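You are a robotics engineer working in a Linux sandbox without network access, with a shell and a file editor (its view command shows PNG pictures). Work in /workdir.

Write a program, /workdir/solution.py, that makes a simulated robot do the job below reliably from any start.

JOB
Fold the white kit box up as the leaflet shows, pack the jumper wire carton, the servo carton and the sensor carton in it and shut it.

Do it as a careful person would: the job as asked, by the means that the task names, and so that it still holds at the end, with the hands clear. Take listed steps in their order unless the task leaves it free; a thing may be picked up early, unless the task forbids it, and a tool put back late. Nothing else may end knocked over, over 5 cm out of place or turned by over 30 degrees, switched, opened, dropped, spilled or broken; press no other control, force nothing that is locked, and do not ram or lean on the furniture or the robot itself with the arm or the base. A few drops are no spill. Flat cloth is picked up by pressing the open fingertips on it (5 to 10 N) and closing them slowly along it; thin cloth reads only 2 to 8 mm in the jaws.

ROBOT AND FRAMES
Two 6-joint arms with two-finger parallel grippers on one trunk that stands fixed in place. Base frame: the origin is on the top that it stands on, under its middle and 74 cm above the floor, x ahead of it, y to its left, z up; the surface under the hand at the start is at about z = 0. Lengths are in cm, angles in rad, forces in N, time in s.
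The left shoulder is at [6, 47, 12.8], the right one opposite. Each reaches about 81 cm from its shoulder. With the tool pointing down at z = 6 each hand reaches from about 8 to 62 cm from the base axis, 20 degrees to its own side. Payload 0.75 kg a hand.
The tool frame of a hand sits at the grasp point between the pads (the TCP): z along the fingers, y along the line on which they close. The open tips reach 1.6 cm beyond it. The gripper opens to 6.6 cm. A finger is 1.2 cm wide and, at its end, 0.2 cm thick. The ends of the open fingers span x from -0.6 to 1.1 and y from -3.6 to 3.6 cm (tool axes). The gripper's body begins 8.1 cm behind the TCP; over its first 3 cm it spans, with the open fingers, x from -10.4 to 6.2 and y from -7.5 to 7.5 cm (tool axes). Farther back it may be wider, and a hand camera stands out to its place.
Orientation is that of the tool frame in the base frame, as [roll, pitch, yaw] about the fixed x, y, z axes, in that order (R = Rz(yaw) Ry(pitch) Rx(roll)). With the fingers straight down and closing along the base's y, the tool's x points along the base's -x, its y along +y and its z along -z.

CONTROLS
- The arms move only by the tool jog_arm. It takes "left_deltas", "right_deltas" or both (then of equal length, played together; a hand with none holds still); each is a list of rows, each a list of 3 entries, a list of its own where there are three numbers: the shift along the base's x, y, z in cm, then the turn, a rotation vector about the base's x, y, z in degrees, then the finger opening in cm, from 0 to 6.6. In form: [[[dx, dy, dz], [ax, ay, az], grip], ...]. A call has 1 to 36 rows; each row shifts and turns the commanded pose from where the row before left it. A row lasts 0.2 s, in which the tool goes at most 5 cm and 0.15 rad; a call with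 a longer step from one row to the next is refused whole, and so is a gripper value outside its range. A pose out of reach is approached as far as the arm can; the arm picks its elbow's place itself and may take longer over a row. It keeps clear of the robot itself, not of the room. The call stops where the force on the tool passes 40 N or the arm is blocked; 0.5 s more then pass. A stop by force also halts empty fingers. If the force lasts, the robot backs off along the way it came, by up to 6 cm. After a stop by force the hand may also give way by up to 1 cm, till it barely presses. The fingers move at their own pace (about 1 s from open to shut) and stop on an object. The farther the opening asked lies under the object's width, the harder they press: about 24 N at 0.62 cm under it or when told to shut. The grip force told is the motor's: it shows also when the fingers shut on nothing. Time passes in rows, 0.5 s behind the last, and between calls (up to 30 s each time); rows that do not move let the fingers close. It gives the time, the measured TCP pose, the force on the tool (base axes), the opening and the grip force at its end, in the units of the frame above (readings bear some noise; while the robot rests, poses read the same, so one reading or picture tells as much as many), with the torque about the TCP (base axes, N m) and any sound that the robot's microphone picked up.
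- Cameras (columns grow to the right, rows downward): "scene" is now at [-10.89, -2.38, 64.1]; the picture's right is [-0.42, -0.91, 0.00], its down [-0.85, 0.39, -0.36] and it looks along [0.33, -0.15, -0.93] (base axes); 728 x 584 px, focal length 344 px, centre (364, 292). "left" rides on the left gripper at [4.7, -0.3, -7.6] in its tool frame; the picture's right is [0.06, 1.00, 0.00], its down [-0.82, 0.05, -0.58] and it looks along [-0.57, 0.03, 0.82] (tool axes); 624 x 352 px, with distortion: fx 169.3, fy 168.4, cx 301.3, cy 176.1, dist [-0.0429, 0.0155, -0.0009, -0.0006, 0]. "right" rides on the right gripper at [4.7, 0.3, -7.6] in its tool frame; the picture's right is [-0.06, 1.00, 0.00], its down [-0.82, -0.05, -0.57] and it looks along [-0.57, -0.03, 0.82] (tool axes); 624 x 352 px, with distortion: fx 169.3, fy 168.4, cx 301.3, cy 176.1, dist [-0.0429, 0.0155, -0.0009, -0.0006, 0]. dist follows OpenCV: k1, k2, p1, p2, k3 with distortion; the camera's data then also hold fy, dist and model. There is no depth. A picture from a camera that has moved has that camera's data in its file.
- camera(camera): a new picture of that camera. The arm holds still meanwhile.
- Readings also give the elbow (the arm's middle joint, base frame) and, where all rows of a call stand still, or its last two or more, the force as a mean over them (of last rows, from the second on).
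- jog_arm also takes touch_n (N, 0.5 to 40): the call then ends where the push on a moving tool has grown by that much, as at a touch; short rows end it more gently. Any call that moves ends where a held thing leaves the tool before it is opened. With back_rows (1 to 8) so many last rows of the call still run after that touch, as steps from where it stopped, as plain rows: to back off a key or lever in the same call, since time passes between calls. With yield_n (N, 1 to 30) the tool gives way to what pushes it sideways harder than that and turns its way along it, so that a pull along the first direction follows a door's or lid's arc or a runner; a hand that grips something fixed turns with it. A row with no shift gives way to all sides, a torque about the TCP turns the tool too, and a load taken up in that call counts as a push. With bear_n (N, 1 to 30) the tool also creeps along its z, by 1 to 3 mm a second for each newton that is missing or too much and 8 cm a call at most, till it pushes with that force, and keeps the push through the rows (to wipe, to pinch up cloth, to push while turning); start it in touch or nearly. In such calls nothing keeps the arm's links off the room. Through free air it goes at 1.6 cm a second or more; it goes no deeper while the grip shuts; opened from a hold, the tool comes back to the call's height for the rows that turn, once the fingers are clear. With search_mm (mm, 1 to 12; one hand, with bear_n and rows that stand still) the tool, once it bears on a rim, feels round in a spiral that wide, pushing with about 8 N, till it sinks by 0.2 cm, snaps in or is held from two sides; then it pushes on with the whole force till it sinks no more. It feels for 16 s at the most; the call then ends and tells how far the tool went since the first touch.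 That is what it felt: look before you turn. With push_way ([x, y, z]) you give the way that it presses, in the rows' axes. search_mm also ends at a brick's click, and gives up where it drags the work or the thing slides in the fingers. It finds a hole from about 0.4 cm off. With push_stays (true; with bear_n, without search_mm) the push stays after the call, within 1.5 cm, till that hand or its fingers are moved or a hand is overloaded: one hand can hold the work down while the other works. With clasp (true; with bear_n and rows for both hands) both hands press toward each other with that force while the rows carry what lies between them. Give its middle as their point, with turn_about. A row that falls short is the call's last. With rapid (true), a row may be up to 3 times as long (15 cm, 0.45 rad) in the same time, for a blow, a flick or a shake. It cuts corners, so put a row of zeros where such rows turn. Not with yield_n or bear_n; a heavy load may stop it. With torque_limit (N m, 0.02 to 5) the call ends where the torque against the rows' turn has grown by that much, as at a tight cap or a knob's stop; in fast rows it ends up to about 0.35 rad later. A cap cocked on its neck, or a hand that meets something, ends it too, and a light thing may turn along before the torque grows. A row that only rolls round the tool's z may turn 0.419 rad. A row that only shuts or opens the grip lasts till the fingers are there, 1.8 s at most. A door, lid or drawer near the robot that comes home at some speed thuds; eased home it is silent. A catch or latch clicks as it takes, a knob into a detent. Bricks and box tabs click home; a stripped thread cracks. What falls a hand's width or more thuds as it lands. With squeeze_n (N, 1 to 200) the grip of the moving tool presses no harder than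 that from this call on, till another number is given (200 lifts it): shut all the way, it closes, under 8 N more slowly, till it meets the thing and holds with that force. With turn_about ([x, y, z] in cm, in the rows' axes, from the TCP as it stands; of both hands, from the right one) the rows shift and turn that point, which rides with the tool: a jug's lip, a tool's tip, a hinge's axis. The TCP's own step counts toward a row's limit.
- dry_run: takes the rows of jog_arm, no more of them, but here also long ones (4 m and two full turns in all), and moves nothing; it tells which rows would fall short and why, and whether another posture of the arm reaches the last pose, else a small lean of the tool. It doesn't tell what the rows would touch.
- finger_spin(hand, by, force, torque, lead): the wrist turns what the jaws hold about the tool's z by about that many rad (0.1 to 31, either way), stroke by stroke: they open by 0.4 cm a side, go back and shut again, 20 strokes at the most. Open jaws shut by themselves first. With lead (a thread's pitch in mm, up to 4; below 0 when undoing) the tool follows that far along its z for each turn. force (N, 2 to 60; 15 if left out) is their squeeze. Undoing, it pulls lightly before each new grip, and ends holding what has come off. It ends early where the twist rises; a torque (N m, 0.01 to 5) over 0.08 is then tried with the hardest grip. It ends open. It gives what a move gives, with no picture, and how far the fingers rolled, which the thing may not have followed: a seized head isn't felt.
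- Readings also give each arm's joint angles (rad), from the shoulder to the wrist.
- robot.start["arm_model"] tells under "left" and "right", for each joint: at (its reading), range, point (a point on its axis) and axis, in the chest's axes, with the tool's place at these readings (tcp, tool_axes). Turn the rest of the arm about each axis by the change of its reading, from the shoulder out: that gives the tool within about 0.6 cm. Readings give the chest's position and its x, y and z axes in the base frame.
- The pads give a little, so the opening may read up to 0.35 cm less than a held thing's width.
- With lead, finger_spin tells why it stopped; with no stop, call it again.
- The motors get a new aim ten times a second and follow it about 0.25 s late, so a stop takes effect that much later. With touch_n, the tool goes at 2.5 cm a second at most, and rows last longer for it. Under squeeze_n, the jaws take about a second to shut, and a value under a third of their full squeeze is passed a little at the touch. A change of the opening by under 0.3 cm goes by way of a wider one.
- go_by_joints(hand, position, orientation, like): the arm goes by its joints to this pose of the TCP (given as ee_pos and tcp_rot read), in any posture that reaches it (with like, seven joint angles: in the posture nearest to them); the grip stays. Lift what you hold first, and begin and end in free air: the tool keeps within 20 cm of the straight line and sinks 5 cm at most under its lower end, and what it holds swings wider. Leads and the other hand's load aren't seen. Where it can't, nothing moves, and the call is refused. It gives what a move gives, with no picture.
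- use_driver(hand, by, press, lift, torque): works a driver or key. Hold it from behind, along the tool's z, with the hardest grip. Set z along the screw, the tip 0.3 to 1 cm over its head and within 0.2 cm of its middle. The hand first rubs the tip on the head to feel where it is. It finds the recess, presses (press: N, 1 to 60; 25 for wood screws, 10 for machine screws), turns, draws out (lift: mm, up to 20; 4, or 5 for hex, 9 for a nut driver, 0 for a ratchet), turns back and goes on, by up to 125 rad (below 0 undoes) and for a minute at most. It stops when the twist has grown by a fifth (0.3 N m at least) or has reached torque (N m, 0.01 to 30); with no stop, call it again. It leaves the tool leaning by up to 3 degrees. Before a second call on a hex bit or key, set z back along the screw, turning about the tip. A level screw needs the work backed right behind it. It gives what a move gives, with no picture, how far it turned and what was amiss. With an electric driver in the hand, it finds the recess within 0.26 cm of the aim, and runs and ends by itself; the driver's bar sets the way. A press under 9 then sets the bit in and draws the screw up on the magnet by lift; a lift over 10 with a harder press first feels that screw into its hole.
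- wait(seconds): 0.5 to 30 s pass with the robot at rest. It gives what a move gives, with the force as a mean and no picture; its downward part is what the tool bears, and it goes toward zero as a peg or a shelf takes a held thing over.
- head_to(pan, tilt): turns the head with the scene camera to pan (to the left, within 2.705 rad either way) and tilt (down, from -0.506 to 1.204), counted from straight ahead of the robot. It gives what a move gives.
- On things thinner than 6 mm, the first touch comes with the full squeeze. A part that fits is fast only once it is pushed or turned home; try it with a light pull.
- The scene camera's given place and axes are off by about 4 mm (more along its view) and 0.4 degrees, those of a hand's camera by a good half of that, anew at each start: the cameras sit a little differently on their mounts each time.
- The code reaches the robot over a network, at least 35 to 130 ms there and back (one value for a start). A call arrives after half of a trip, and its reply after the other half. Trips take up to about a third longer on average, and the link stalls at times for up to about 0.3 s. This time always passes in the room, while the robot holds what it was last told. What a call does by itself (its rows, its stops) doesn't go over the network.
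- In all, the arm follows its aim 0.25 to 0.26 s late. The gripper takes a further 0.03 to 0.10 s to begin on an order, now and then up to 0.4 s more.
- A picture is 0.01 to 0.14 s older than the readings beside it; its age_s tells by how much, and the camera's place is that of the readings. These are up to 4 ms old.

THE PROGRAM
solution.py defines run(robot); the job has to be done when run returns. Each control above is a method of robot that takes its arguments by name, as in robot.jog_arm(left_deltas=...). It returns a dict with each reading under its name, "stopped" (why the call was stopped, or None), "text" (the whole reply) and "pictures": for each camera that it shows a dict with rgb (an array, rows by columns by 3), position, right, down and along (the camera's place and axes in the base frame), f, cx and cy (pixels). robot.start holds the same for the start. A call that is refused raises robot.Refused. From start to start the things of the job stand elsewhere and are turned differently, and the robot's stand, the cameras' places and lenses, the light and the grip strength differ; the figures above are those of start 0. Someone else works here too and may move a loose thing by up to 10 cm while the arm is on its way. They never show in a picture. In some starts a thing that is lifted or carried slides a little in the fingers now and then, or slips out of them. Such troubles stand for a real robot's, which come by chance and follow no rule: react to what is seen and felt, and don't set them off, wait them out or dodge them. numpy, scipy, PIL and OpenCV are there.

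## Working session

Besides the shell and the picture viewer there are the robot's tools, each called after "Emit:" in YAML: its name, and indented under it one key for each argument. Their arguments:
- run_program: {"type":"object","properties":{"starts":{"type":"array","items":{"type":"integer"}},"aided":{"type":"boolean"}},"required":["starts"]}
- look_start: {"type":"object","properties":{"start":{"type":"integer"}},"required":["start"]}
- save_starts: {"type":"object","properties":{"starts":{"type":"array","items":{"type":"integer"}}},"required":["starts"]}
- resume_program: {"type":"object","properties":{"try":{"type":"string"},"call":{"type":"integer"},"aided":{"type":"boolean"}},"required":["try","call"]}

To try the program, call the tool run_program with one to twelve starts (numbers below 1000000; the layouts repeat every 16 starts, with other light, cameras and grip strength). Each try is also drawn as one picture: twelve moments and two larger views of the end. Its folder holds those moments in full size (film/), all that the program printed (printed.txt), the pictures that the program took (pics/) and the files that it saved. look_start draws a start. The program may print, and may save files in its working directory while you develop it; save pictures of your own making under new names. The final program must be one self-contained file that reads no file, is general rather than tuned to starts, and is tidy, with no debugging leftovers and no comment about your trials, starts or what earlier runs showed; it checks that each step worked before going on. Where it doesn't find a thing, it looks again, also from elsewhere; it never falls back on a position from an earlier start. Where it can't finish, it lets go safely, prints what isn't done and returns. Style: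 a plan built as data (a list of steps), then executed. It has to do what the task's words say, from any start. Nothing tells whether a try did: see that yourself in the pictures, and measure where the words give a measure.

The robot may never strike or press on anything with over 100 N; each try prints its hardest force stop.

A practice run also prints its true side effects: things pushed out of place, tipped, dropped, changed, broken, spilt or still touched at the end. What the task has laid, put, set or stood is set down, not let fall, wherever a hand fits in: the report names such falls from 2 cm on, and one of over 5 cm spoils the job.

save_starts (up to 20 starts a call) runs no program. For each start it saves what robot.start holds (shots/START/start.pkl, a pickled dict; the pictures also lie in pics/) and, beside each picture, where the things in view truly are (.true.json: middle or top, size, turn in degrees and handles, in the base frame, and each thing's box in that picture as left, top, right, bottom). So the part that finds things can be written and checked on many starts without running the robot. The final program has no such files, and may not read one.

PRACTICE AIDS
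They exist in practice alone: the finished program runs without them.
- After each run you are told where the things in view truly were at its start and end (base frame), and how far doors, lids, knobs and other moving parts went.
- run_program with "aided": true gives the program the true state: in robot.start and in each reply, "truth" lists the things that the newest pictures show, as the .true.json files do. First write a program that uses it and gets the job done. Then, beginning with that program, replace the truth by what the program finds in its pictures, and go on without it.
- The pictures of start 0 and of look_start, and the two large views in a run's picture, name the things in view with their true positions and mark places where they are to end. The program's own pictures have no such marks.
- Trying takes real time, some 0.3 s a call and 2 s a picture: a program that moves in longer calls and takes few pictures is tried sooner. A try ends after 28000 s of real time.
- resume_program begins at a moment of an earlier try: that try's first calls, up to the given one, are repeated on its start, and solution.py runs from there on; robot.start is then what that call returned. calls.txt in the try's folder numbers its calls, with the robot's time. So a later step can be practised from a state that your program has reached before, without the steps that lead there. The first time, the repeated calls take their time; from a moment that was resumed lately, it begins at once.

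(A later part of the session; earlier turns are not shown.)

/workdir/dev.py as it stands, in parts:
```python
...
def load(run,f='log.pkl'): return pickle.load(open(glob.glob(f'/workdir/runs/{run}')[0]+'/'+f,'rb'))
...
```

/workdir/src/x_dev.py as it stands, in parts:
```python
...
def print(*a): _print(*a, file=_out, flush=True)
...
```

Emit:
run_program:
  starts: [0,11,13,1,4,7,2,5]
  aided: true

```text
start 0: the program ran to its end; ended at 613 s after 399 calls; force stops 1, the hardest at 40 N; side effects: none; picture: runs/070_start0/film.png
truly, at the start (base frame, cm): white kit box middle [19.4, 6.6, 0.2], turned 23.0 degrees; jumper wire carton middle [11.9, -18.2, 0.9], turned -110.0 degrees; white kit box inside top [19.3, 6.7, 0.3], turned 23.0 degrees; servo carton middle [0.5, -18.0, 1.0], turned -83.0 degrees; sensor carton middle [7.7, -30.9, 1.0], turned -67.0 degrees; white kit box right front ear middle [34.6, 0.9, 0.2], turned to -0.0 degrees (shut 90.0, open 0.0); white kit box front wall middle [23.9, -3.7, 0.2], turned to -0.0 degrees (shut 90.0, open 0.0); white kit box wall top middle [25.0, -6.4, 0.2], turned to -0.0 degrees (shut 90.0, open 0.0); white kit box inner wall middle [26.1, -9.0, 0.2], turned to -0.0 degrees (shut 90.0, open 0.0); white kit box right side middle [30.1, 11.3, 0.2], turned to 0.0 degrees (shut 90.0, open 0.0); label printer power button middle [48.1, -40.2, 8.3], slid to -0.0 (shut 0.0, open 0.2); white kit box left front ear middle [13.1, -8.4, 0.2], turned to -0.0 degrees (shut 90.0, open 0.0); white kit box left side middle [8.6, 1.9, 0.2], turned to 0.0 degrees (shut 90.0, open 0.0); white kit box right back ear middle [25.6, 21.5, 0.2], turned to 0.0 degrees (shut 90.0, open 0.0); white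 kit box back wall middle [14.9, 16.9, 0.2], turned to -0.0 degrees (shut 90.0, open 0.0); box leaflet middle [44.9, 23.8, 13.3], turned -84.0 degrees
truly, at the end (base frame, cm): white kit box middle [22.9, -13.1, 0.2], turned 13.0 degrees; jumper wire carton middle [33.8, -44.6, 0.9], turned -110.0 degrees; white kit box inside top [22.9, -12.9, 0.3], turned 13.0 degrees; servo carton middle [42.6, -50.7, 1.0], turned -83.0 degrees; sensor carton middle [52.3, -53.8, 1.0], turned 24.0 degrees; white kit box inner wall middle [26.7, -29.6, 0.2], turned to 0.0 degrees (shut 90.0, open 0.0); white kit box wall top middle [26.1, -26.9, 0.2], turned to 0.0 degrees (shut 90.0, open 0.0); label printer power button middle [48.1, -40.2, 8.3], slid to -0.0 (shut 0.0, open 0.2); white kit box left front ear middle [14.0, -26.7, 0.2], turned to 0.2 degrees (shut 90.0, open 0.0); white kit box front wall middle [25.4, -24.0, 0.2], turned to 0.2 degrees (shut 90.0, open 0.0); box leaflet middle [44.9, 23.8, 13.3], turned -84.0 degrees; white kit box right front ear middle [36.8, -21.5, 0.2], turned to 0.2 degrees (shut 90.0, open 0.0); white kit box lid flap middle [15.8, 18.3, 0.2], turned to 0.1 degrees (shut 90.0, open 0.0); white kit box left side middle [11.5, -15.7, 0.2], turned to 0.1 degrees (shut 90.0, open 0.0); label printer middle [56.9, -37.0, 6.5], turned -92.0 degrees; white kit box right lid wing middle [28.4, 11.0, 0.2], turned to 0.2 degrees (shut 90.0, open 0.0)
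truly, parts that move: white kit box right front ear turns from 90 (shut) to 0 (open) degrees: -0 at the start, -0 to 0.2 on the way, 0.2 at the end; white kit box front wall turns from 90 (shut) to 0 (open) degrees: -0 at the start, -0 to 0.3 on the way, 0.2 at the end; white kit box wall top turns from 90 (shut) to 0 (open) degrees: -0 at the start, -0 to -0 on the way, 0 at the end; white kit box inner wall turns from 90 (shut) to 0 (open) degrees: -0 at the start, -0 to -0 on the way, 0 at the end; white kit box right side turns from 90 (shut) to 0 (open) degrees: 0 at the start, 0 to 13.3 on the way, 0.3 at the end; label printer power button slides from 0 (shut) to 2 (open) mm: -0 at the start, -0 to -0 on the way, -0 at the end; white kit box left front ear turns from 90 (shut) to 0 (open) degrees: -0 at the start, -0 to 0.3 on the way, 0.2 at the end; white kit box left side turns from 90 (shut) to 0 (open) degrees: 0 at the start, 0 to 12.2 on the way, 0.1 at the end

start 11: the program ran to its end; ended at 447 s after 307 calls; force stops 0; side effects: none; picture: runs/070_start11/film.png
truly, at the start (base frame, cm): white kit box middle [21.5, -9.0, 0.2], turned 169.0 degrees; jumper wire carton middle [17.0, 19.0, 0.9], turned 63.0 degrees; white kit box inside top [21.5, -9.2, 0.3], turned 169.0 degrees; servo carton middle [33.4, 22.4, 1.0], turned -151.0 degrees; sensor carton middle [0.1, 13.8, 1.0], turned 147.0 degrees; white kit box left side middle [33.0, -11.2, 0.2], turned to 0.0 degrees (shut 90.0, open 0.0); white kit box left front ear middle [35.1, -0.2, 0.2], turned to -0.0 degrees (shut 90.0, open 0.0); white kit box left back ear middle [30.9, -22.2, 0.2], turned to 0.0 degrees (shut 90.0, open 0.0); white kit box front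 wall middle [23.6, 2.0, 0.2], turned to -0.0 degrees (shut 90.0, open 0.0); white kit box wall top middle [24.2, 4.8, 0.2], turned to -0.0 degrees (shut 90.0, open 0.0); white kit box back wall middle [19.4, -20.0, 0.2], turned to -0.0 degrees (shut 90.0, open 0.0); white kit box inner wall middle [24.7, 7.6, 0.2], turned to -0.0 degrees (shut 90.0, open 0.0); white kit box right side middle [10.0, -6.8, 0.2], turned to 0.0 degrees (shut 90.0, open 0.0); white kit box left lid wing middle [27.8, -32.9, 0.2], turned to 0.0 degrees (shut 90.0, open 0.0); white kit box right front ear middle [12.2, 4.3, 0.2], turned to -0.0 degrees (shut 90.0, open 0.0); white kit box lid middle [17.4, -30.5, 0.2], turned to 0.0 degrees (shut 90.0, open 0.0)
truly, at the end (base frame, cm): white kit box middle [22.5, -10.0, 0.2], turned 169.0 degrees; jumper wire carton middle [17.0, 19.0, 0.9], turned 63.0 degrees; white kit box inside top [22.5, -10.1, 0.3], turned 169.0 degrees; servo carton middle [33.4, 22.4, 1.0], turned -151.0 degrees; sensor carton middle [0.1, 13.8, 1.0], turned 147.0 degrees; white kit box lid flap middle [16.5, -41.6, 0.2], turned to -0.0 degrees (shut 90.0, open 0.0); white kit box left lid wing middle [28.9, -33.8, 0.2], turned to 0.0 degrees (shut 90.0, open 0.0); white kit box lid middle [18.4, -31.5, 0.2], turned to -0.0 degrees (shut 90.0, open 0.0); white kit box right lid wing middle [7.9, -29.8, 0.2], turned to 0.0 degrees (shut 90.0, open 0.0); white kit box left back ear middle [31.9, -23.1, 0.2], turned to 0.3 degrees (shut 90.0, open 0.0); white kit box back wall middle [20.4, -21.0, 0.2], turned to 0.0 degrees (shut 90.0, open 0.0); white kit box right back ear middle [8.9, -18.8, 0.2], turned to 0.1 degrees (shut 90.0, open 0.0); label printer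 power button middle [-13.0, 35.2, 8.3], slid to -0.0 (shut 0.0, open 0.2); white kit box left side middle [34.0, -12.2, 0.2], turned to 0.5 degrees (shut 90.0, open 0.0)
truly, parts that move: white kit box left side turns from 90 (shut) to 0 (open) degrees: 0 at the start, 0 to 12.5 on the way, 0.5 at the end; white kit box left front ear turns from 90 (shut) to 0 (open) degrees: -0 at the start, -0 to -0 on the way, -0 at the end; white kit box left back ear turns from 90 (shut) to 0 (open) degrees: 0 at the start, 0 to 0.3 on the way, 0.3 at the end; white kit box front wall turns from 90 (shut) to 0 (open) degrees: -0 at the start, -0 to 0.3 on the way, 0.3 at the end; white kit box wall top turns from 90 (shut) to 0 (open) degrees: -0 at the start, -0.1 to -0 on the way, -0.1 at the end; white kit box back wall turns from 90 (shut) to 0 (open) degrees: -0 at the start, -0 to 0.1 on the way, 0 at the end; white kit box inner wall turns from 90 (shut) to 0 (open) degrees: -0 at the start, -0 to -0 on the way, -0 at the end; white kit box right side turns from 90 (shut) to 0 (open) degrees: 0 at the start, 0 to 11.2 on the way, 0 at the end

start 13: the program ran to its end; ended at 542 s after 373 calls; force stops 1, the hardest at 40 N; side effects: none; picture: runs/070_start13/film.png
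truly, at the start (base frame, cm): white kit box middle [18.2, 14.4, 0.2], turned -1.0 degrees; jumper wire carton middle [11.3, -16.4, 0.9], turned -61.0 degrees; white kit box inside top [18.2, 14.6, 0.3], turned -1.0 degrees; servo carton middle [1.3, -18.0, 1.0], turned -139.0 degrees; sensor carton middle [31.7, -15.8, 1.0], turned 161.0 degrees; box leaflet middle [48.7, 17.8, 13.3], turned -70.0 degrees; white kit box right side middle [29.9, 14.3, 0.2], turned to 0.0 degrees (shut 90.0, open 0.0); white kit box right front ear middle [29.8, 3.0, 0.2], turned to -0.0 degrees (shut 90.0, open 0.0); white kit box inner wall middle [18.0, -2.5, 0.2], turned to -0.0 degrees (shut 90.0, open 0.0); white kit box right back ear middle [30.1, 25.5, 0.2], turned to 0.0 degrees (shut 90.0, open 0.0); white kit box front wall middle [18.1, 3.2, 0.2], turned to -0.0 degrees (shut 90.0, open 0.0); white kit box wall top middle [18.0, 0.3, 0.2], turned to -0.0 degrees (shut 90.0, open 0.0); white kit box back wall middle [18.4, 25.7, 0.2], turned to -0.0 degrees (shut 90.0, open 0.0); label printer power button middle [48.1, -40.2, 8.3], slid to -0.0 (shut 0.0, open 0.2); white kit box right lid wing middle [29.2, 36.6, 0.2], turned to 0.0 degrees (shut 90.0, open 0.0); white kit box left side middle [6.5, 14.6, 0.2], turned to 0.0 degrees (shut 90.0, open 0.0)
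truly, at the end (base frame, cm): white kit box middle [17.2, 19.0, 0.2], turned -1.0 degrees; jumper wire carton middle [11.3, -16.4, 0.9], turned -61.0 degrees; white kit box inside top [17.2, 19.2, 0.3], turned -1.0 degrees; servo carton middle [1.3, -18.0, 1.0], turned -139.0 degrees; sensor carton middle [31.7, -15.8, 1.0], turned 161.0 degrees; white kit box lid middle [17.4, 41.0, 0.2], turned to -0.0 degrees (shut 90.0, open 0.0); white kit box right lid wing middle [28.1, 41.2, 0.2], turned to 0.1 degrees (shut 90.0, open 0.0); white kit box lid flap middle [17.5, 51.2, 0.2], turned to 0.0 degrees (shut 90.0, open 0.0); white kit box back wall middle [17.3, 30.3, 0.2], turned to 0.0 degrees (shut 90.0, open 0.0); white kit box left lid wing middle [6.7, 41.4, 0.2], turned to 0.0 degrees (shut 90.0, open 0.0); white kit box right back ear middle [29.0, 30.1, 0.2], turned to 0.2 degrees (shut 90.0, open 0.0); white kit box left back ear middle [5.6, 30.3, 0.2], turned to 0.3 degrees (shut 90.0, open 0.0); white kit box right side middle [28.9, 18.9, 0.2], turned to 0.4 degrees (shut 90.0, open 0.0); white kit box left side middle [5.4, 19.1, 0.2], turned to 0.0 degrees (shut 90.0, open 0.0); label printer middle [56.9, -37.0, 6.5], turned -92.0 degrees; box leaflet middle [48.7, 17.8, 13.3], turned -70.0 degrees
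truly, parts that move: white kit box right side turns from 90 (shut) to 0 (open) degrees: 0 at the start, 0 to 12.4 on the way, 0.4 at the end; white kit box right front ear turns from 90 (shut) to 0 (open) degrees: -0 at the start, -0 to 0.2 on the way, 0.2 at the end; white kit box inner wall turns from 90 (shut) to 0 (open) degrees: -0 at the start, -0 to -0 on the way, -0 at the end; white kit box right back ear turns from 90 (shut) to 0 (open) degrees: 0 at the start, 0 to 0.3 on the way, 0.2 at the end; white kit box front wall turns from 90 (shut) to 0 (open) degrees: -0 at the start, -0 to 0.3 on the way, 0.1 at the end; white kit box wall top turns from 90 (shut) to 0 (open) degrees: -0 at the start, -0 to -0 on the way, -0 at the end; white kit box back wall turns from 90 (shut) to 0 (open) degrees: -0 at the start, -0 to 0.2 on the way, 0 at the end; label printer power button slides from 0 (shut) to 2 (open) mm: -0 at the start, -0 to -0 on the way, -0 at the end

start 1: the program ran to its end; ended at 562 s after 347 calls; force stops 2, the hardest at 50 N; side effects: none; picture: runs/070_start1/film.png
truly, at the start (base frame, cm): white kit box middle [12.0, -20.1, 0.2], turned -157.0 degrees; jumper wire carton middle [14.5, 23.1, 0.9], turned -7.0 degrees; white kit box inside top [12.1, -20.2, 0.3], turned -157.0 degrees; servo carton middle [21.1, 3.2, 1.0], turned -105.0 degrees; sensor carton middle [13.0, 10.6, 1.0], turned 10.0 degrees; white kit box left back ear middle [27.1, -25.9, 0.2], turned to 0.0 degrees (shut 90.0, open 0.0); white kit box left lid wing middle [30.4, -36.5, 0.2], turned to 0.0 degrees (shut 90.0, open 0.0); white kit box left side middle [22.8, -15.6, 0.2], turned to 0.0 degrees (shut 90.0, open 0.0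); white kit box left front ear middle [18.5, -5.2, 0.2], turned to -0.0 degrees (shut 90.0, open 0.0); white kit box back wall middle [16.3, -30.4, 0.2], turned to -0.0 degrees (shut 90.0, open 0.0); white kit box lid middle [20.4, -40.3, 0.2], turned to 0.0 degrees (shut 90.0, open 0.0); white kit box lid flap middle [24.3, -49.8, 0.2], turned to 0.0 degrees (shut 90.0, open 0.0); white kit box inner wall middle [5.5, -4.4, 0.2], turned to -0.0 degrees (shut 90.0, open 0.0); white kit box wall top middle [6.6, -7.0, 0.2], turned to -0.0 degrees (shut 90.0, open 0.0); white kit box front wall middle [7.7, -9.7, 0.2], turned to -0.0 degrees (shut 90.0, open 0.0); white kit box right back ear middle [5.5, -34.9, 0.2], turned to 0.0 degrees (shut 90.0, open 0.0)
truly, at the end (base frame, cm): white kit box middle [10.7, -13.2, 0.2], turned -152.0 degrees; jumper wire carton middle [14.5, 23.1, 0.9], turned -7.0 degrees; white kit box inside top [10.8, -13.3, 0.3], turned -152.0 degrees; servo carton middle [25.8, 48.0, 1.0], turned -104.0 degrees; sensor carton middle [22.6, 36.3, 1.0], turned 10.0 degrees; white kit box lid flap middle [25.9, -41.5, 0.2], turned to 0.1 degrees (shut 90.0, open 0.0); white kit box right lid wing middle [11.8, -37.9, 0.2], turned to 0.4 degrees (shut 90.0, open 0.0); white kit box lid middle [21.1, -32.5, 0.2], turned to -0.0 degrees (shut 90.0, open 0.0); white kit box left lid wing middle [30.6, -27.8, 0.2], turned to 0.1 degrees (shut 90.0, open 0.0); white kit box back wall middle [16.0, -23.1, 0.2], turned to 0.0 degrees (shut 90.0, open 0.0); white kit box right back ear middle [5.7, -28.6, 0.2], turned to 0.4 degrees (shut 90.0, open 0.0); white kit box left back ear middle [26.3, -17.5, 0.2], turned to 0.2 degrees (shut 90.0, open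 0.0); white kit box right side middle [0.4, -18.7, 0.2], turned to 0.9 degrees (shut 90.0, open 0.0); white kit box left side middle [21.0, -7.7, 0.2], turned to 1.0 degrees (shut 90.0, open 0.0)
truly, parts that move: white kit box left back ear turns from 90 (shut) to 0 (open) degrees: 0 at the start, 0 to 0.2 on the way, 0.2 at the end; white kit box left lid wing turns from 90 (shut) to 0 (open) degrees: 0 at the start, 0 to 0.2 on the way, 0.1 at the end; white kit box left side turns from 90 (shut) to 0 (open) degrees: 0 at the start, 0 to 8.3 on the way, 1 at the end; white kit box left front ear turns from 90 (shut) to 0 (open) degrees: -0 at the start, -0 to -0 on the way, -0 at the end; white kit box back wall turns from 90 (shut) to 0 (open) degrees: -0 at the start, -0.1 to 0.2 on the way, 0 at the end; white kit box lid turns from 90 (shut) to 0 (open) degrees: 0 at the start, -0.2 to 0.1 on the way, -0 at the end; white kit box lid flap turns from 90 (shut) to 0 (open) degrees: 0 at the start, 0 to 0.2 on the way, 0.1 at the end; white kit box inner wall turns from 90 (shut) to 0 (open) degrees: -0 at the start, -0 to -0 on the way, -0 at the end

start 4: the program ran to its end; ended at 509 s after 322 calls; force stops 0; side effects: none; picture: runs/070_start4/film.png
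truly, at the start (base frame, cm): white kit box middle [11.0, -17.4, 0.2], turned 172.0 degrees; jumper wire carton middle [14.4, 15.8, 0.9], turned -82.0 degrees; white kit box inside top [11.0, -17.6, 0.3], turned 172.0 degrees; servo carton middle [23.2, 10.0, 1.0], turned -98.0 degrees; sensor carton middle [0.9, 11.0, 1.0], turned 93.0 degrees; white kit box left side middle [22.6, -19.1, 0.2], turned to 0.0 degrees (shut 90.0, open 0.0); white kit box left front ear middle [24.2, -7.9, 0.2], turned to -0.0 degrees (shut 90.0, open 0.0); white kit box left back ear middle [21.0, -30.1, 0.2], turned to 0.0 degrees (shut 90.0, open 0.0); white kit box inner wall middle [13.4, -0.6, 0.2], turned to -0.0 degrees (shut 90.0, open 0.0); white kit box front wall middle [12.6, -6.3, 0.2], turned to -0.0 degrees (shut 90.0, open 0.0); white kit box wall top middle [13.0, -3.4, 0.2], turned to -0.0 degrees (shut 90.0, open 0.0); white kit box back wall middle [9.4, -28.5, 0.2], turned to -0.0 degrees (shut 90.0, open 0.0); white kit box left lid wing middle [18.4, -40.9, 0.2], turned to 0.0 degrees (shut 90.0, open 0.0); white kit box lid middle [7.9, -39.1, 0.2], turned to 0.0 degrees (shut 90.0, open 0.0); white kit box right side middle [-0.6, -15.7, 0.2], turned to 0.0 degrees (shut 90.0, open 0.0); white kit box right front ear middle [1.0, -4.6, 0.2], turned to -0.0 degrees (shut 90.0, open 0.0)
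truly, at the end (base frame, cm): white kit box middle [18.5, -16.5, 0.2], turned 169.0 degrees; jumper wire carton middle [14.4, 15.8, 0.9], turned -82.0 degrees; white kit box inside top [18.5, -16.6, 0.3], turned 169.0 degrees; servo carton middle [23.2, 10.0, 1.0], turned -98.0 degrees; sensor carton middle [0.9, 11.0, 1.0], turned 93.0 degrees; white kit box left lid wing middle [24.7, -40.4, 0.2], turned to 0.1 degrees (shut 90.0, open 0.0); white kit box lid flap middle [12.3, -48.0, 0.2], turned to 0.0 degrees (shut 90.0, open 0.0); white kit box lid middle [14.3, -38.0, 0.2], turned to -0.0 degrees (shut 90.0, open 0.0); white kit box left back ear middle [27.9, -29.7, 0.2], turned to 0.3 degrees (shut 90.0, open 0.0); white kit box back wall middle [16.4, -27.5, 0.2], turned to 0.0 degrees (shut 90.0, open 0.0); white kit box right lid wing middle [3.8, -36.3, 0.2], turned to 0.0 degrees (shut 90.0, open 0.0); white kit box right back ear middle [4.9, -25.2, 0.2], turned to 0.2 degrees (shut 90.0, open 0.0); white kit box left side middle [30.0, -18.7, 0.2], turned to 0.1 degrees (shut 90.0, open 0.0); white kit box right side middle [7.0, -14.2, 0.2], turned to 0.8 degrees (shut 90.0, open 0.0)
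truly, parts that move: white kit box left side turns from 90 (shut) to 0 (open) degrees: 0 at the start, 0 to 11 on the way, 0.1 at the end; white kit box left front ear turns from 90 (shut) to 0 (open) degrees: -0 at the start, -0 to 0.3 on the way, 0.3 at the end; white kit box left back ear turns from 90 (shut) to 0 (open) degrees: 0 at the start, 0 to 0.4 on the way, 0.3 at the end; white kit box inner wall turns from 90 (shut) to 0 (open) degrees: -0 at the start, -0 to -0 on the way, -0 at the end; white kit box front wall turns from 90 (shut) to 0 (open) degrees: -0 at the start, -0 to 0.4 on the way, 0 at the end; white kit box wall top turns from 90 (shut) to 0 (open) degrees: -0 at the start, -0 to -0 on the way, -0 at the end; white kit box back wall turns from 90 (shut) to 0 (open) degrees: -0 at the start, -0 to 0.2 on the way, 0 at the end; white kit box left lid wing turns from 90 (shut) to 0 (open) degrees: 0 at the start, 0 to 0.1 on the way, 0.1 at the end

start 7: the program ran to its end; ended at 483 s after 315 calls; force stops 0; side effects: none; picture: runs/070_start7/film.png
truly, at the start (base frame, cm): white kit box middle [17.9, 11.6, 0.2], turned 4.0 degrees; jumper wire carton middle [17.7, -15.2, 0.9], turned -75.0 degrees; white kit box inside top [17.9, 11.8, 0.3], turned 4.0 degrees; servo carton middle [28.2, -17.9, 1.0], turned 138.0 degrees; sensor carton middle [1.0, -11.7, 1.0], turned 171.0 degrees; white kit box right side middle [29.6, 12.4, 0.2], turned to 0.0 degrees (shut 90.0, open 0.0); box leaflet middle [52.1, 13.6, 13.3], turned -103.0 degrees; white kit box right front ear middle [30.4, 1.2, 0.2], turned to -0.0 degrees (shut 90.0, open 0.0); white kit box right back ear middle [28.9, 23.5, 0.2], turned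 to 0.0 degrees (shut 90.0, open 0.0); white kit box front wall middle [18.7, 0.4, 0.2], turned to -0.0 degrees (shut 90.0, open 0.0); white kit box wall top middle [18.9, -2.5, 0.2], turned to -0.0 degrees (shut 90.0, open 0.0); white kit box inner wall middle [19.1, -5.3, 0.2], turned to -0.0 degrees (shut 90.0, open 0.0); white kit box back wall middle [17.2, 22.8, 0.2], turned to -0.0 degrees (shut 90.0, open 0.0); white kit box right lid wing middle [27.1, 34.5, 0.2], turned to 0.0 degrees (shut 90.0, open 0.0); white kit box left side middle [6.2, 10.8, 0.2], turned to 0.0 degrees (shut 90.0, open 0.0); white kit box left front ear middle [7.0, -0.4, 0.2], turned to -0.0 degrees (shut 90.0, open 0.0)
truly, at the end (base frame, cm): white kit box middle [21.2, 15.4, 0.2], turned 5.0 degrees; jumper wire carton middle [31.9, -47.2, 0.9], turned -74.0 degrees; white kit box inside top [21.2, 15.6, 0.3], turned 5.0 degrees; servo carton middle [28.2, -17.9, 1.0], turned 138.0 degrees; sensor carton middle [1.0, -11.7, 1.0], turned 171.0 degrees; white kit box lid flap middle [18.5, 47.4, 0.2], turned to 0.0 degrees (shut 90.0, open 0.0); white kit box lid middle [19.3, 37.2, 0.2], turned to -0.0 degrees (shut 90.0, open 0.0); white kit box right lid wing middle [30.0, 38.5, 0.2], turned to 0.0 degrees (shut 90.0, open 0.0); white kit box left lid wing middle [8.7, 36.7, 0.2], turned to 0.0 degrees (shut 90.0, open 0.0); white kit box back wall middle [20.2, 26.6, 0.2], turned to 0.0 degrees (shut 90.0, open 0.0); white kit box right back ear middle [31.9, 27.5, 0.2], turned to 0.2 degrees (shut 90.0, open 0.0); white kit box left back ear middle [8.6, 25.5, 0.3], turned to 0.3 degrees (shut 90.0, open 0.0); label printer middle [56.9, -37.0, 6.5], turned -92.0 degrees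; white kit box right side middle [32.9, 16.4, 0.2], turned to 0.1 degrees (shut 90.0, open 0.0); white kit box left side middle [9.5, 14.4, 0.3], turned to 2.9 degrees (shut 90.0, open 0.0)
truly, parts that move: white kit box right side turns from 90 (shut) to 0 (open) degrees: 0 at the start, 0 to 13.8 on the way, 0.1 at the end; white kit box right front ear turns from 90 (shut) to 0 (open) degrees: -0 at the start, -0 to 0.3 on the way, 0.2 at the end; white kit box right back ear turns from 90 (shut) to 0 (open) degrees: 0 at the start, 0 to 0.3 on the way, 0.2 at the end; white kit box front wall turns from 90 (shut) to 0 (open) degrees: -0 at the start, -0 to 0.5 on the way, 0.1 at the end; white kit box wall top turns from 90 (shut) to 0 (open) degrees: -0 at the start, -0.1 to -0 on the way, -0 at the end; white kit box inner wall turns from 90 (shut) to 0 (open) degrees: -0 at the start, -0 to -0 on the way, 0 at the end; white kit box back wall turns from 90 (shut) to 0 (open) degrees: -0 at the start, -0 to 0.2 on the way, 0 at the end; white kit box right lid wing turns from 90 (shut) to 0 (open) degrees: 0 at the start, 0 to 0 on the way, 0 at the end

start 2: the program ran to its end; ended at 485 s after 256 calls; force stops 3, the hardest at 48 N; side effects: none; picture: runs/070_start2/film.png
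truly, at the start (base frame, cm): white kit box middle [16.5, 3.7, 0.2], turned 4.0 degrees; jumper wire carton middle [16.5, -28.4, 0.9], turned -87.0 degrees; white kit box inside top [16.5, 3.9, 0.3], turned 4.0 degrees; servo carton middle [24.2, -41.4, 1.0], turned 143.0 degrees; sensor carton middle [4.3, -17.5, 1.0], turned -93.0 degrees; label printer power button middle [48.1, -50.2, 8.3], slid to -0.0 (shut 0.0, open 0.2); tape dispenser middle [62.5, 50.0, 3.6], turned -87.0 degrees; white kit box right lid wing middle [25.7, 26.6, 0.2], turned to 0.0 degrees (shut 90.0, open 0.0); box leaflet middle [42.5, 15.5, 13.3], turned -95.0 degrees; white kit box lid flap middle [14.4, 35.8, 0.2], turned to 0.0 degrees (shut 90.0, open 0.0); label printer middle [56.9, -47.0, 6.5], turned -92.0 degrees; white kit box lid middle [15.1, 25.6, 0.2], turned to 0.0 degrees (shut 90.0, open 0.0); white kit box right back ear middle [27.4, 15.6, 0.2], turned to 0.0 degrees (shut 90.0, open 0.0); white kit box back wall middle [15.8, 14.9, 0.2], turned to -0.0 degrees (shut 90.0, open 0.0)
truly, at the end (base frame, cm): white kit box middle [16.4, 20.3, 0.2], turned 0.0 degrees; jumper wire carton middle [16.5, -28.4, 0.9], turned -87.0 degrees; white kit box inside top [16.4, 20.4, 0.3], turned 0.0 degrees; servo carton middle [24.2, -41.4, 1.0], turned 143.0 degrees; sensor carton middle [15.4, -63.0, 1.0], turned -93.0 degrees; white kit box right lid wing middle [27.2, 42.5, 0.2], turned to 0.2 degrees (shut 90.0, open 0.0); white kit box lid middle [16.5, 42.2, 0.2], turned to -0.1 degrees (shut 90.0, open 0.0); white kit box lid flap middle [16.6, 52.4, 0.2], turned to 0.0 degrees (shut 90.0, open 0.0); white kit box back wall middle [16.5, 31.5, 0.2], turned to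 0.1 degrees (shut 90.0, open 0.0); white kit box right back ear middle [28.2, 31.4, 0.2], turned to 0.5 degrees (shut 90.0, open 0.0); white kit box left lid wing middle [5.9, 42.6, 0.2], turned to 0.1 degrees (shut 90.0, open 0.0); label printer power button middle [48.1, -50.2, 8.3], slid to -0.0 (shut 0.0, open 0.2); white kit box left back ear middle [4.8, 31.5, 0.2], turned to 0.3 degrees (shut 90.0, open 0.0); white kit box right side middle [28.2, 20.2, 0.2], turned to 0.5 degrees (shut 90.0, open 0.0); box leaflet middle [42.5, 15.5, 13.3], turned -95.0 degrees; white kit box left side middle [4.7, 20.3, 0.2], turned to 0.1 degrees (shut 90.0, open 0.0)
truly, parts that move: label printer power button slides from 0 (shut) to 2 (open) mm: -0 at the start, -0 to -0 on the way, -0 at the end; white kit box right lid wing turns from 90 (shut) to 0 (open) degrees: 0 at the start, 0 to 0.2 on the way, 0.2 at the end; white kit box lid flap turns from 90 (shut) to 0 (open) degrees: 0 at the start, 0 to 0 on the way, 0 at the end; white kit box lid turns from 90 (shut) to 0 (open) degrees: 0 at the start, -0.1 to 0 on the way, -0.1 at the end; white kit box right back ear turns from 90 (shut) to 0 (open) degrees: 0 at the start, 0 to 0.5 on the way, 0.5 at the end; white kit box back wall turns from 90 (shut) to 0 (open) degrees: -0 at the start, -0 to 0.1 on the way, 0.1 at the end; white kit box left lid wing turns from 90 (shut) to 0 (open) degrees: 0 at the start, 0 to 0.1 on the way, 0.1 at the end; white kit box inner wall turns from 90 (shut) to 0 (open) degrees: -0 at the start, -0 to 0.1 on the way, 0 at the end

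start 5: the program ran to its end; ended at 352 s after 243 calls; force stops 2, the hardest at 40 N; side effects: none; picture: runs/070_start5/film.png
truly, at the start (base frame, cm): white kit box middle [16.8, -18.5, 0.2], turned 156.0 degrees; jumper wire carton middle [9.8, 24.4, 0.9], turned -130.0 degrees; white kit box inside top [16.7, -18.7, 0.3], turned 156.0 degrees; servo carton middle [24.3, 13.1, 1.0], turned 72.0 degrees; sensor carton middle [0.3, 14.8, 1.0], turned 107.0 degrees; white kit box left front ear middle [32.0, -12.9, 0.2], turned to -0.0 degrees (shut 90.0, open 0.0); white kit box left side middle [27.5, -23.2, 0.2], turned to 0.0 degrees (shut 90.0, open 0.0); white kit box front wall middle [21.3, -8.2, 0.2], turned to -0.0 degrees (shut 90.0, open 0.0); white kit box wall top middle [22.4, -5.6, 0.2], turned to -0.0 degrees (shut 90.0, open 0.0); white kit box inner wall middle [23.6, -3.0, 0.2], turned to -0.0 degrees (shut 90.0, open 0.0); white kit box left back ear middle [23.1, -33.5, 0.2], turned to 0.0 degrees (shut 90.0, open 0.0); white kit box back wall middle [12.3, -28.8, 0.2], turned to -0.0 degrees (shut 90.0, open 0.0); white kit box right front ear middle [10.6, -3.5, 0.2], turned to -0.0 degrees (shut 90.0, open 0.0); white kit box right side middle [6.1, -13.9, 0.2], turned to 0.0 degrees (shut 90.0, open 0.0); white kit box left lid wing middle [17.7, -43.2, 0.2], turned to 0.0 degrees (shut 90.0, open 0.0); white kit box right back ear middle [1.6, -24.1, 0.2], turned to 0.0 degrees (shut 90.0, open 0.0)
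truly, at the end (base frame, cm): white kit box middle [15.7, -14.5, 0.2], turned 159.0 degrees; jumper wire carton middle [9.8, 24.4, 0.9], turned -130.0 degrees; white kit box inside top [15.6, -14.6, 0.3], turned 159.0 degrees; servo carton middle [24.2, 48.1, 1.0], turned 73.0 degrees; sensor carton middle [0.3, 14.8, 1.0], turned 107.0 degrees; white kit box left lid wing middle [17.4, -39.1, 0.2], turned to 0.0 degrees (shut 90.0, open 0.0); white kit box left back ear middle [22.4, -29.2, 0.3], turned to 0.5 degrees (shut 90.0, open 0.0); white kit box lid middle [7.6, -34.9, 0.2], turned to -0.0 degrees (shut 90.0, open 0.0); white kit box lid flap middle [3.9, -44.4, 0.2], turned to 0.0 degrees (shut 90.0, open 0.0); white kit box back wall middle [11.5, -24.9, 0.2], turned to 0.0 degrees (shut 90.0, open 0.0); white kit box left side middle [26.6, -18.8, 0.3], turned to 2.8 degrees (shut 90.0, open 0.0); white kit box right lid wing middle [-2.4, -31.3, 0.2], turned to 0.0 degrees (shut 90.0, open 0.0); white kit box right back ear middle [0.7, -20.6, 0.2], turned to 0.2 degrees (shut 90.0, open 0.0)
truly, parts that move: white kit box left front ear turns from 90 (shut) to 0 (open) degrees: -0 at the start, -0 to 0.3 on the way, 0.3 at the end; white kit box left side turns from 90 (shut) to 0 (open) degrees: 0 at the start, 0 to 16.6 on the way, 2.8 at the end; white kit box front wall turns from 90 (shut) to 0 (open) degrees: -0 at the start, -0 to 0.7 on the way, 0 at the end; white kit box wall top turns from 90 (shut) to 0 (open) degrees: -0 at the start, -0 to -0 on the way, -0 at the end; white kit box inner wall turns from 90 (shut) to 0 (open) degrees: -0 at the start, -0 to -0 on the way, -0 at the end; white kit box left back ear turns from 90 (shut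) to 0 (open) degrees: 0 at the start, 0 to 0.5 on the way, 0.5 at the end; white kit box back wall turns from 90 (shut) to 0 (open) degrees: -0 at the start, -0 to 0.2 on the way, 0 at the end; white kit box right front ear turns from 90 (shut) to 0 (open) degrees: -0 at the start, -0 to -0 on the way, -0 at the end
```

```bash
cd /workdir; cat > an1.py <<'E'
import pickle,glob,sys,numpy as np
np.set_printoptions(precision=2,suppress=True,linewidth=200)
T=[]
for f in sorted(glob.glob(f'runs/{sys.argv[1]}_start*/trials.pkl')):
    for P in pickle.load(open(f,'rb')): P['start']=int(f.split('start')[1].split('/')[0]); T.append(P)
for P in T: P['ok']=P['up']['a']>3; P['ok2']=P['held']['a']>3; P['cfg']=(P['start'],P['s'],P['hand'][0])
def by(k,S=None,f=None):
    S=S or T; f=f or (lambda P:P[k])
    print(k,' | '.join(f"{v}: {np.mean([P['ok'] for P in S if f(P)==v]):.2f}/{np.mean([P['ok2'] for P in S if f(P)==v]):.2f} ({sum(f(P)==v for P in S)})" for v in sorted(set(map(f,S)))))
if __name__=="__main__":
    print(len(T))
    for k in [k for k in T[0] if k not in('touch','pressed','up','held','ok','ok2','start','block','mid')]: by(k)
E
python3 an1.py 070; grep -h -i "trouble\|!\|Error" runs/070_start*/out.txt | cut -c1-190
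```

```text
229
s -1: 0.39/0.36 (76) | 1: 0.38/0.33 (153)
hand left: 0.40/0.36 (90) | right: 0.37/0.33 (139)
yaw -90: 0.36/0.34 (53) | 90: 0.37/0.32 (164) | 270: 0.67/0.58 (12)
hf 18: 0.39/0.35 (142) | 26: 0.38/0.32 (87)
lean -3: 0.00/0.00 (50) | 2: 0.47/0.46 (59) | 7: 0.58/0.50 (52) | 12: 0.44/0.37 (68)
along -10: 0.31/0.29 (35) | 0: 0.43/0.38 (152) | 10: 0.26/0.26 (42)
skew 0: 0.36/0.34 (187) | 12: 0.48/0.36 (42)
pre 3: 0.12/0.12 (50) | 5: 0.32/0.13 (38) | 8: 0.39/0.39 (49) | 11: 0.58/0.56 (52) | 15: 0.53/0.47 (40)
down 1.5: 0.32/0.29 (117) | 6: 0.45/0.39 (112)
arc (2, 5, 11): 0.49/0.44 (88) | (11,): 0.41/0.33 (66) | (11, 11): 0.24/0.23 (75)
lead 1.0: 0.45/0.40 (150) | 1.6: 0.25/0.23 (79)
cfg (0, -1, 'r'): 0.31/0.15 (13) | (0, 1, 'r'): 0.31/0.35 (26) | (1, -1, 'r'): 0.46/0.46 (13) | (1, 1, 'l'): 0.54/0.54 (13) | (2, -1, 'l'): 0.50/0.50 (8) | (2, 1, 'r'): 0.00/0.00 (1) | (4, -1, 'r'): 1.00/0.67 (3) | (4, 1, 'r'): 0.35/0.31 (26) | (5, 1, 'r'): 0.36/0.23 (22) | (7, -1, 'l'): 0.75/0.75 (4) | (7, 1, 'l'): 0.58/0.46 (26) | (11, -1, 'r'): 0.56/0.56 (9) | (11, 1, 'r'): 0.35/0.35 (26) | (13, -1, 'l'): 0.19/0.19 (26) | (13, 1, 'l'): 0.15/0.08 (13)
   ! 317.1 ['stopped in row 4 (left hand): the force on the tool passed its limit at 40 N (the readings are from after the ']
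trouble a move was stopped (stopped in row 4 (left hand): the force on the tool passed its limit at 40 N (the readings are from after the stop); the commanded pose is now the measured one)
   ! 57.1 ["right hand out of reach, approached as far as the arm can: row 10 (row 10: the arm would meet the robot's body"]
   ! 170.2 ['stopped in row 16 (right hand): the force on the tool passed its limit at 48 N (the readings are from after th']
trouble a move was stopped (stopped in row 16 (right hand): the force on the tool passed its limit at 48 N (the readings are from after the stop); the commanded pose is now the measured one)
   ! 231.5 ['stopped in row 4 (right hand): the force on the tool passed its limit at 50 N (the readings are from after the']
trouble a move was stopped (stopped in row 4 (right hand): the force on the tool passed its limit at 50 N (the readings are from after the stop); the commanded pose is now the measured one)
trouble the right hand has no room where it has to go
trouble the right hand has no room where it has to go
   ! 401.3 ['stopped in row 3 (left hand): the force on the tool passed its limit at 40 N (the readings are from after the ']
trouble a move was stopped (stopped in row 3 (left hand): the force on the tool passed its limit at 40 N (the readings are from after the stop); the commanded pose is now the measured one)
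   ! 83.6 ["left hand out of reach, approached as far as the arm can: row 12 (row 12: the arm would meet the robot's body;"]
   ! 84.4 ["left hand out of reach, approached as far as the arm can: row 1 (row 1: the arm would meet the robot's body; s"]
   ! 85.2 ["left hand out of reach, approached as far as the arm can: row 1 (row 1: the arm would meet the robot's body; s"]
   ! 86.4 ['stopped in row 3 (right hand): the force on the tool passed its limit at 40 N (the readings are from after the']
trouble a move was stopped (stopped in row 3 (right hand): the force on the tool passed its limit at 40 N (the readings are from after the stop); the commanded pose is now the measured one)
   ! 188.6 ['stopped in row 4 (left hand): the force on the tool passed its limit at 48 N (the readings are from after the ']
trouble a move was stopped (stopped in row 4 (left hand): the force on the tool passed its limit at 48 N (the readings are from after the stop); the commanded pose is now the measured one)
trouble the right hand has no room where it has to go
   ! 466.3 ['stopped in row 4 (left hand): the force on the tool passed its limit at 44 N (the readings are from after the ']
trouble a move was stopped (stopped in row 4 (left hand): the force on the tool passed its limit at 44 N (the readings are from after the stop); the commanded pose is now the measured one)
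trouble the right hand can't reach where it has to go
trouble the right hand can't reach where it has to go
   ! 210.0 ['stopped in row 3 (right hand): the force on the tool passed its limit at 40 N (the readings are from after the']
trouble a move was stopped (stopped in row 3 (right hand): the force on the tool passed its limit at 40 N (the readings are from after the stop); the commanded pose is now the measured one)
   ! 343.6 ['stopped in row 3 (right hand): the force on the tool passed its limit at 40 N (the readings are from after the']
trouble a move was stopped (stopped in row 3 (right hand): the force on the tool passed its limit at 40 N (the readings are from after the stop); the commanded pose is now the measured one)
```

```bash
cd /workdir; cat > t.py <<'E'
import sys; sys.argv=['','070']
from an1 import *
S=[P for P in T if P['lean']>0 and P['pre']>=8]
for k in ('lean','pre','arc','lead','down','along','skew'): by(k,S)
for P in sorted(S,key=lambda P:(P['ok'],P['arc'],P['lead']))[::2]:
    u=P['up']; a=np.radians(u['a']); rel=u['tip']+(5.11,0,0); h=-rel[0]*np.sin(a)+rel[2]*np.cos(a)+.15; r=rel[0]*np.cos(a)+rel[2]*np.sin(a)-5.11
    print(P['start'],P['s'],P['lean'],P['pre'],P['down'],len(P['arc']),P['lead'],'| t%.2f'%P['touch']['tip'][2],P['pressed']['tip'],P['pressed']['F'].round().astype(int),'|',u['tip'],u['a'],P['held']['a'],'h%.2f r%.2f'%(h,r),u['F'].round().astype(int),'hs%.2f'%(u['htip'][0]-P['touch']['htip'][0]))
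E
python3 t.py | sed 's/  */ /g'
```

```text
lean 2: 0.61/0.61 (38) | 7: 0.82/0.79 (28) | 12: 0.53/0.49 (45)
pre 8: 0.54/0.54 (35) | 11: 0.68/0.66 (44) | 15: 0.66/0.59 (32)
arc (2, 5, 11): 0.69/0.65 (51) | (11,): 0.68/0.65 (31) | (11, 11): 0.48/0.48 (29)
lead 1.0: 0.72/0.71 (72) | 1.6: 0.46/0.41 (39)
down 1.5: 0.57/0.55 (51) | 6: 0.68/0.65 (60)
along -10: 0.45/0.40 (20) | 0: 0.68/0.65 (75) | 10: 0.62/0.62 (16)
skew 0: 0.64/0.64 (88) | 12: 0.61/0.48 (23)
0 1 12 15 1.5 3 1.0 | t-0.08 [-0.13 0.23 -0.08] [27 11 -2] | [-2.36 1.31 0.47] 1.0 1.0 h0.57 r-2.35 [10 10 -4] hs-0.05
11 1 2 8 1.5 3 1.0 | t-0.25 [-0.03 0.11 -0.22] [15 -8 -4] | [-1.33 -0.43 0.69] 0.9 0.9 h0.78 r-1.32 [ 3 -3 -7] hs-0.00
13 -1 12 15 1.5 3 1.0 | t-0.10 [-0.3 0.12 -0.04] [13 -3 -6] | [-1.82 0.22 1. ] 0.0 0.0 h1.15 r-1.82 [ 0 0 -10] hs-0.21
4 1 2 8 1.5 3 1.0 | t-0.23 [-0.01 0.06 -0.14] [17 -8 1] | [-1.02 -0.05 0.35] 0.9 0.9 h0.44 r-1.01 [ 0 0 -9] hs-0.00
0 -1 2 11 6 3 1.6 | t-0.12 [ 0. -0.05 -0.13] [ 19 -10 11] | [-1.45 -0.11 1.19] 1.1 1.1 h1.27 r-1.43 [ 1 0 -9] hs-0.08
11 1 2 11 1.5 3 1.6 | t0.17 [-1.36 -0.39 0.15] [ 10 -12 4] | [-3.51 -0.61 1.09] 0.0 0.0 h1.24 r-3.51 [ 1 1 -7] hs0.02
11 1 2 15 1.5 3 1.6 | t-0.23 [-0.12 0.08 -0.24] [23 -8 -4] | [-2.6 -0.8 1.06] 0.0 0.0 h1.21 r-2.60 [-1 -1 -7] hs-0.11
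5 1 12 15 6 3 1.6 | t-0.15 [-0.04 0.04 -0.16] [23 -8 2] | [-1.44 -0.4 1.01] 0.0 0.0 h1.16 r-1.44 [ 0 0 -8] hs-0.06
0 1 2 8 6 1 1.0 | t-0.18 [-0.03 0.03 -0.11] [23 11 5] | [-0.25 -0.13 0.14] 3.0 3.7 h0.03 r-0.25 [ 8 -2 -10] hs-0.17
5 1 7 8 6 1 1.0 | t-0.09 [-0.08 0.05 -0.09] [16 -7 -1] | [-1.1 0.07 0.65] 0.6 0.6 h0.76 r-1.10 [ 0 2 -8] hs0.00
0 1 2 15 1.5 1 1.6 | t-0.23 [-0.16 0. -0.14] [27 7 -4] | [-1.83 0.85 0.72] 0.7 0.7 h0.83 r-1.82 [ 1 1 -8] hs-0.14
11 -1 12 8 6 1 1.6 | t-0.19 [-0.12 0.06 -0.18] [10 5 7] | [-1.08 -0.19 1.29] -0.0 -0.0 h1.44 r-1.08 [ 0 0 -7] hs-0.04
4 1 12 11 1.5 1 1.6 | t-0.19 [-0.07 0.03 -0.14] [23 -9 -4] | [-0.71 -0.24 1.13] -0.0 -0.0 h1.28 r-0.71 [ 2 -2 -6] hs-0.03
0 1 12 8 6 2 1.0 | t-0.15 [ 0.04 -0.04 -0.15] [23 7 1] | [-0.94 0.5 0.49] 0.6 0.6 h0.60 r-0.93 [ 4 2 -7] hs-0.17
13 -1 12 11 6 2 1.0 | t-0.18 [-0.07 0.17 -0.17] [14 -3 -5] | [-1.52 0.1 0.93] 0.5 0.5 h1.05 r-1.51 [ 0 1 -9] hs-0.08
4 1 2 8 6 2 1.0 | t-0.17 [-0. 0.02 -0.14] [ 15 -12 2] | [-0.79 0.11 0.65] 0.1 0.1 h0.79 r-0.79 [ 1 -1 -9] hs-0.04
4 1 2 8 6 2 1.0 | t-0.16 [-0.04 0.13 -0.17] [ 17 -11 1] | [-1.11 0.04 0.61] 0.8 0.8 h0.71 r-1.10 [ 0 1 -11] hs-0.06
0 1 12 8 1.5 2 1.6 | t-0.06 [-0.08 -0.01 -0.03] [24 11 -2] | [-0.49 0.13 1.06] -0.0 -0.0 h1.21 r-0.49 [ 1 -2 -7] hs-0.07
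13 1 12 11 1.5 2 1.6 | t-0.19 [-1.15 -0.37 0.03] [10 -9 1] | [-3.14 -0.44 0.82] -0.0 0.0 h0.97 r-3.14 [ 8 -13 -5] hs-0.00
4 1 12 15 6 2 1.6 | t-0.10 [-0.03 -0.02 -0.06] [ 24 -11 2] | [-2.03 -0.24 0.85] 0.6 0.6 h0.97 r-2.02 [ 0 1 -9] hs-0.13
7 1 7 11 6 2 1.6 | t-0.22 [ 0.01 -0.07 -0.2 ] [18 -4 -3] | [-1.11 -0.54 1.03] -0.0 -0.0 h1.18 r-1.11 [ 1 -1 -7] hs-0.07
0 1 12 11 1.5 3 1.0 | t-0.24 [-0.12 0.18 -0.24] [18 4 -6] | [-0.41 -0.03 0.53] 9.8 10.2 h-0.13 r-0.38 [15 2 -8] hs-0.13
1 1 2 11 1.5 3 1.0 | t-0.08 [-0.09 -0.02 -0.17] [ 19 -25 2] | [-0.18 -0.18 0.14] 4.5 5.2 h-0.10 r-0.19 [14 -6 -7] hs-0.08
1 -1 12 11 1.5 3 1.0 | t-0.08 [-0.1 0.22 -0.11] [15 8 3] | [-0.33 0.25 0.58] 7.9 8.3 h0.07 r-0.29 [ 14 -1 -11] hs-0.34
1 -1 12 11 6 3 1.0 | t-0.26 [-0.05 0.26 -0.28] [14 7 6] | [-0.21 0.38 0.6 ] 10.1 10.5 h-0.11 r-0.18 [ 13 -1 -10] hs-0.06
11 1 7 8 1.5 3 1.0 | t-0.14 [ 0.08 0.14 -0.16] [15 -8 -4] | [0.06 0.14 0.53] 8.0 8.3 h-0.04 r0.08 [ 10 0 -10] hs0.01
11 -1 7 8 6 3 1.0 | t-0.23 [-0.18 0.23 -0.2 ] [13 -9 -3] | [-0.27 0.19 0.76] 10.8 11.2 h-0.01 r-0.22 [ 10 1 -11] hs-0.03
13 1 12 11 6 3 1.0 | t-0.32 [ 0.02 0.15 -0.38] [ 22 -10 -4] | [-0.13 0.2 0.56] 11.0 0.0 h-0.25 r-0.12 [ 11 2 -10] hs-0.12
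4 1 7 15 6 3 1.0 | t-0.09 [ 0.03 0.15 -0.08] [23 -9 -1] | [-0.12 0.12 0.78] 9.9 10.8 h0.06 r-0.06 [ 16 4 -10] hs-0.13
4 -1 2 15 6 3 1.0 | t0.01 [0.03 0.08 0. ] [19 -1 14] | [-0.61 0.09 0.59] 6.5 7.1 h0.23 r-0.58 [ 14 1 -10] hs-0.19
4 1 7 8 1.5 3 1.0 | t-0.27 [-0.05 0.15 -0.24] [18 -9 -3] | [-0.15 0.14 0.54] 9.8 10.3 h-0.16 r-0.13 [ 8 1 -11] hs-0.02
5 1 2 15 1.5 3 1.0 | t-0.20 [-0.52 0.07 -0.25] [17 -9 -1] | [-1.05 0.13 0.59] 9.8 10.7 h0.04 r-1.01 [16 1 -9] hs-0.63
7 1 2 8 6 3 1.0 | t-0.19 [-0.01 0.05 -0.16] [ 17 -10 2] | [-0.09 0.08 0.57] 8.6 9.4 h-0.04 r-0.07 [ 9 1 -9] hs0.00
7 1 7 15 6 3 1.0 | t-0.10 [-0.27 -0.14 -0.14] [ 24 -11 3] | [-0.61 -0. 0.63] 8.0 8.7 h0.15 r-0.57 [15 3 -8] hs-0.41
0 1 2 11 1.5 3 1.6 | t-0.20 [-0.09 -0. -0.11] [18 5 -3] | [-0.5 0.03 0.73] 10.5 11.3 h0.03 r-0.45 [ 11 -2 -10] hs-0.26
11 1 12 15 6 3 1.6 | t-0.16 [-0.08 0.15 -0.11] [20 -3 3] | [-0.17 0.14 0.78] 10.2 11.1 h0.04 r-0.11 [19 0 -8] hs0.00
2 -1 12 15 1.5 3 1.6 | t-0.10 [-0.07 0.13 -0.06] [16 2 -2] | [-0.36 0.03 1.14] 14.0 14.8 h0.11 r-0.22 [ 16 2 -12] hs-0.18
7 -1 2 11 6 3 1.6 | t-0.22 [-0.2 0.09 -0.21] [13 -5 -4] | [-0.56 0.05 0.96] 13.4 13.9 h0.03 r-0.46 [ 11 2 -12] hs-0.38
0 -1 12 8 6 1 1.0 | t-0.18 [ 0.05 -0.06 -0.17] [ 13 -13 8] | [-0.13 -0.23 0.86] 11.8 -0.0 h-0.03 r-0.06 [ 8 1 -13] hs-0.12
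1 -1 12 11 6 1 1.0 | t-0.13 [-0.08 0.06 -0.12] [14 -8 8] | [-0.23 0.25 0.53] 7.7 8.6 h0.02 r-0.20 [ 14 1 -12] hs-0.10
11 -1 7 8 6 1 1.0 | t-0.18 [-0.02 0.14 -0.19] [12 0 4] | [-0.14 0.16 0.71] 10.2 10.9 h-0.03 r-0.09 [10 1 -8] hs-0.04
11 -1 2 15 6 1 1.0 | t-0.21 [-0.16 0.12 -0.22] [17 7 9] | [-0.82 0.18 0.61] 9.3 10.4 h0.06 r-0.78 [13 0 -9] hs-0.39
13 -1 12 8 1.5 1 1.0 | t-0.34 [-0.08 0.15 -0.32] [12 -6 -5] | [-0.13 0.15 0.5 ] 9.7 10.7 h-0.19 r-0.12 [ 10 2 -12] hs-0.01
2 -1 2 8 1.5 1 1.0 | t-0.25 [ 0.03 0.25 -0.16] [12 8 -7] | [-0.05 0.25 0.79] 11.9 12.9 h-0.12 r0.00 [ 10 1 -11] hs0.01
4 1 2 11 1.5 1 1.0 | t-0.14 [-0.02 0.01 -0.11] [ 20 -11 -2] | [-0.15 0.15 0.63] 9.4 9.8 h-0.04 r-0.11 [ 14 0 -10] hs-0.05
5 1 7 11 1.5 1 1.0 | t-0.12 [-0.82 0.09 -0.14] [ 8 -7 0] | [-0.94 0.08 0.78] 10.0 10.9 h0.19 r-0.86 [ 13 1 -12] hs0.00
0 1 7 11 6 1 1.6 | t-0.20 [-0.1 0.1 -0.17] [24 13 3] | [-0.33 0.09 0.83] 12.1 13.1 h-0.04 r-0.26 [ 9 -2 -11] hs-0.04
7 1 2 15 6 1 1.6 | t-0.18 [ 0.04 0.25 -0.16] [24 -5 0] | [-0.38 0.07 0.89] 11.8 0.0 h0.06 r-0.30 [13 5 -9] hs-0.25
7 1 2 11 6 1 1.6 | t-0.13 [-0.09 -0.02 -0.15] [18 -7 0] | [-0.26 0.01 0.97] 12.5 13.7 h0.04 r-0.16 [ 11 4 -10] hs-0.03
0 1 12 15 6 2 1.0 | t-0.15 [-0.11 0.02 -0.15] [27 8 2] | [-0.82 0.21 0.4 ] 6.1 6.7 h0.09 r-0.80 [15 2 -8] hs-0.12
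1 1 2 8 6 2 1.0 | t0.04 [-0.04 -0.05 -0.05] [ 14 -18 7] | [-0.11 -0.12 0.37] 4.8 5.3 h0.10 r-0.10 [11 -8 -6] hs-0.03
11 -1 12 8 1.5 2 1.0 | t-0.08 [-0.01 0.18 -0.07] [ 14 -11 1] | [-0.16 0.23 0.76] 9.6 10.0 h0.08 r-0.11 [ 11 1 -10] hs-0.06
7 1 12 11 6 2 1.0 | t-0.14 [-0.06 0.01 -0.14] [18 -6 4] | [-0.17 0.09 0.43] 7.0 7.5 h-0.02 r-0.16 [13 2 -9] hs-0.06
1 1 12 11 1.5 2 1.6 | t-0.16 [-0.05 0.02 -0.16] [14 -4 6] | [-0.13 -0.11 0.23] 5.0 5.7 h-0.05 r-0.13 [14 -1 -7] hs-0.08
1 -1 7 15 6 2 1.6 | t-0.03 [ 0.03 0. -0.05] [24 9 12] | [-0.51 0.19 0.85] 9.5 10.6 h0.23 r-0.43 [ 13 0 -11] hs-0.25
7 1 7 11 1.5 2 1.6 | t-0.22 [-0.05 -0. -0.24] [18 -5 -4] | [-0.21 -0.03 0.9 ] 13.0 13.8 h-0.07 r-0.13 [10 5 -9] hs-0.02
```

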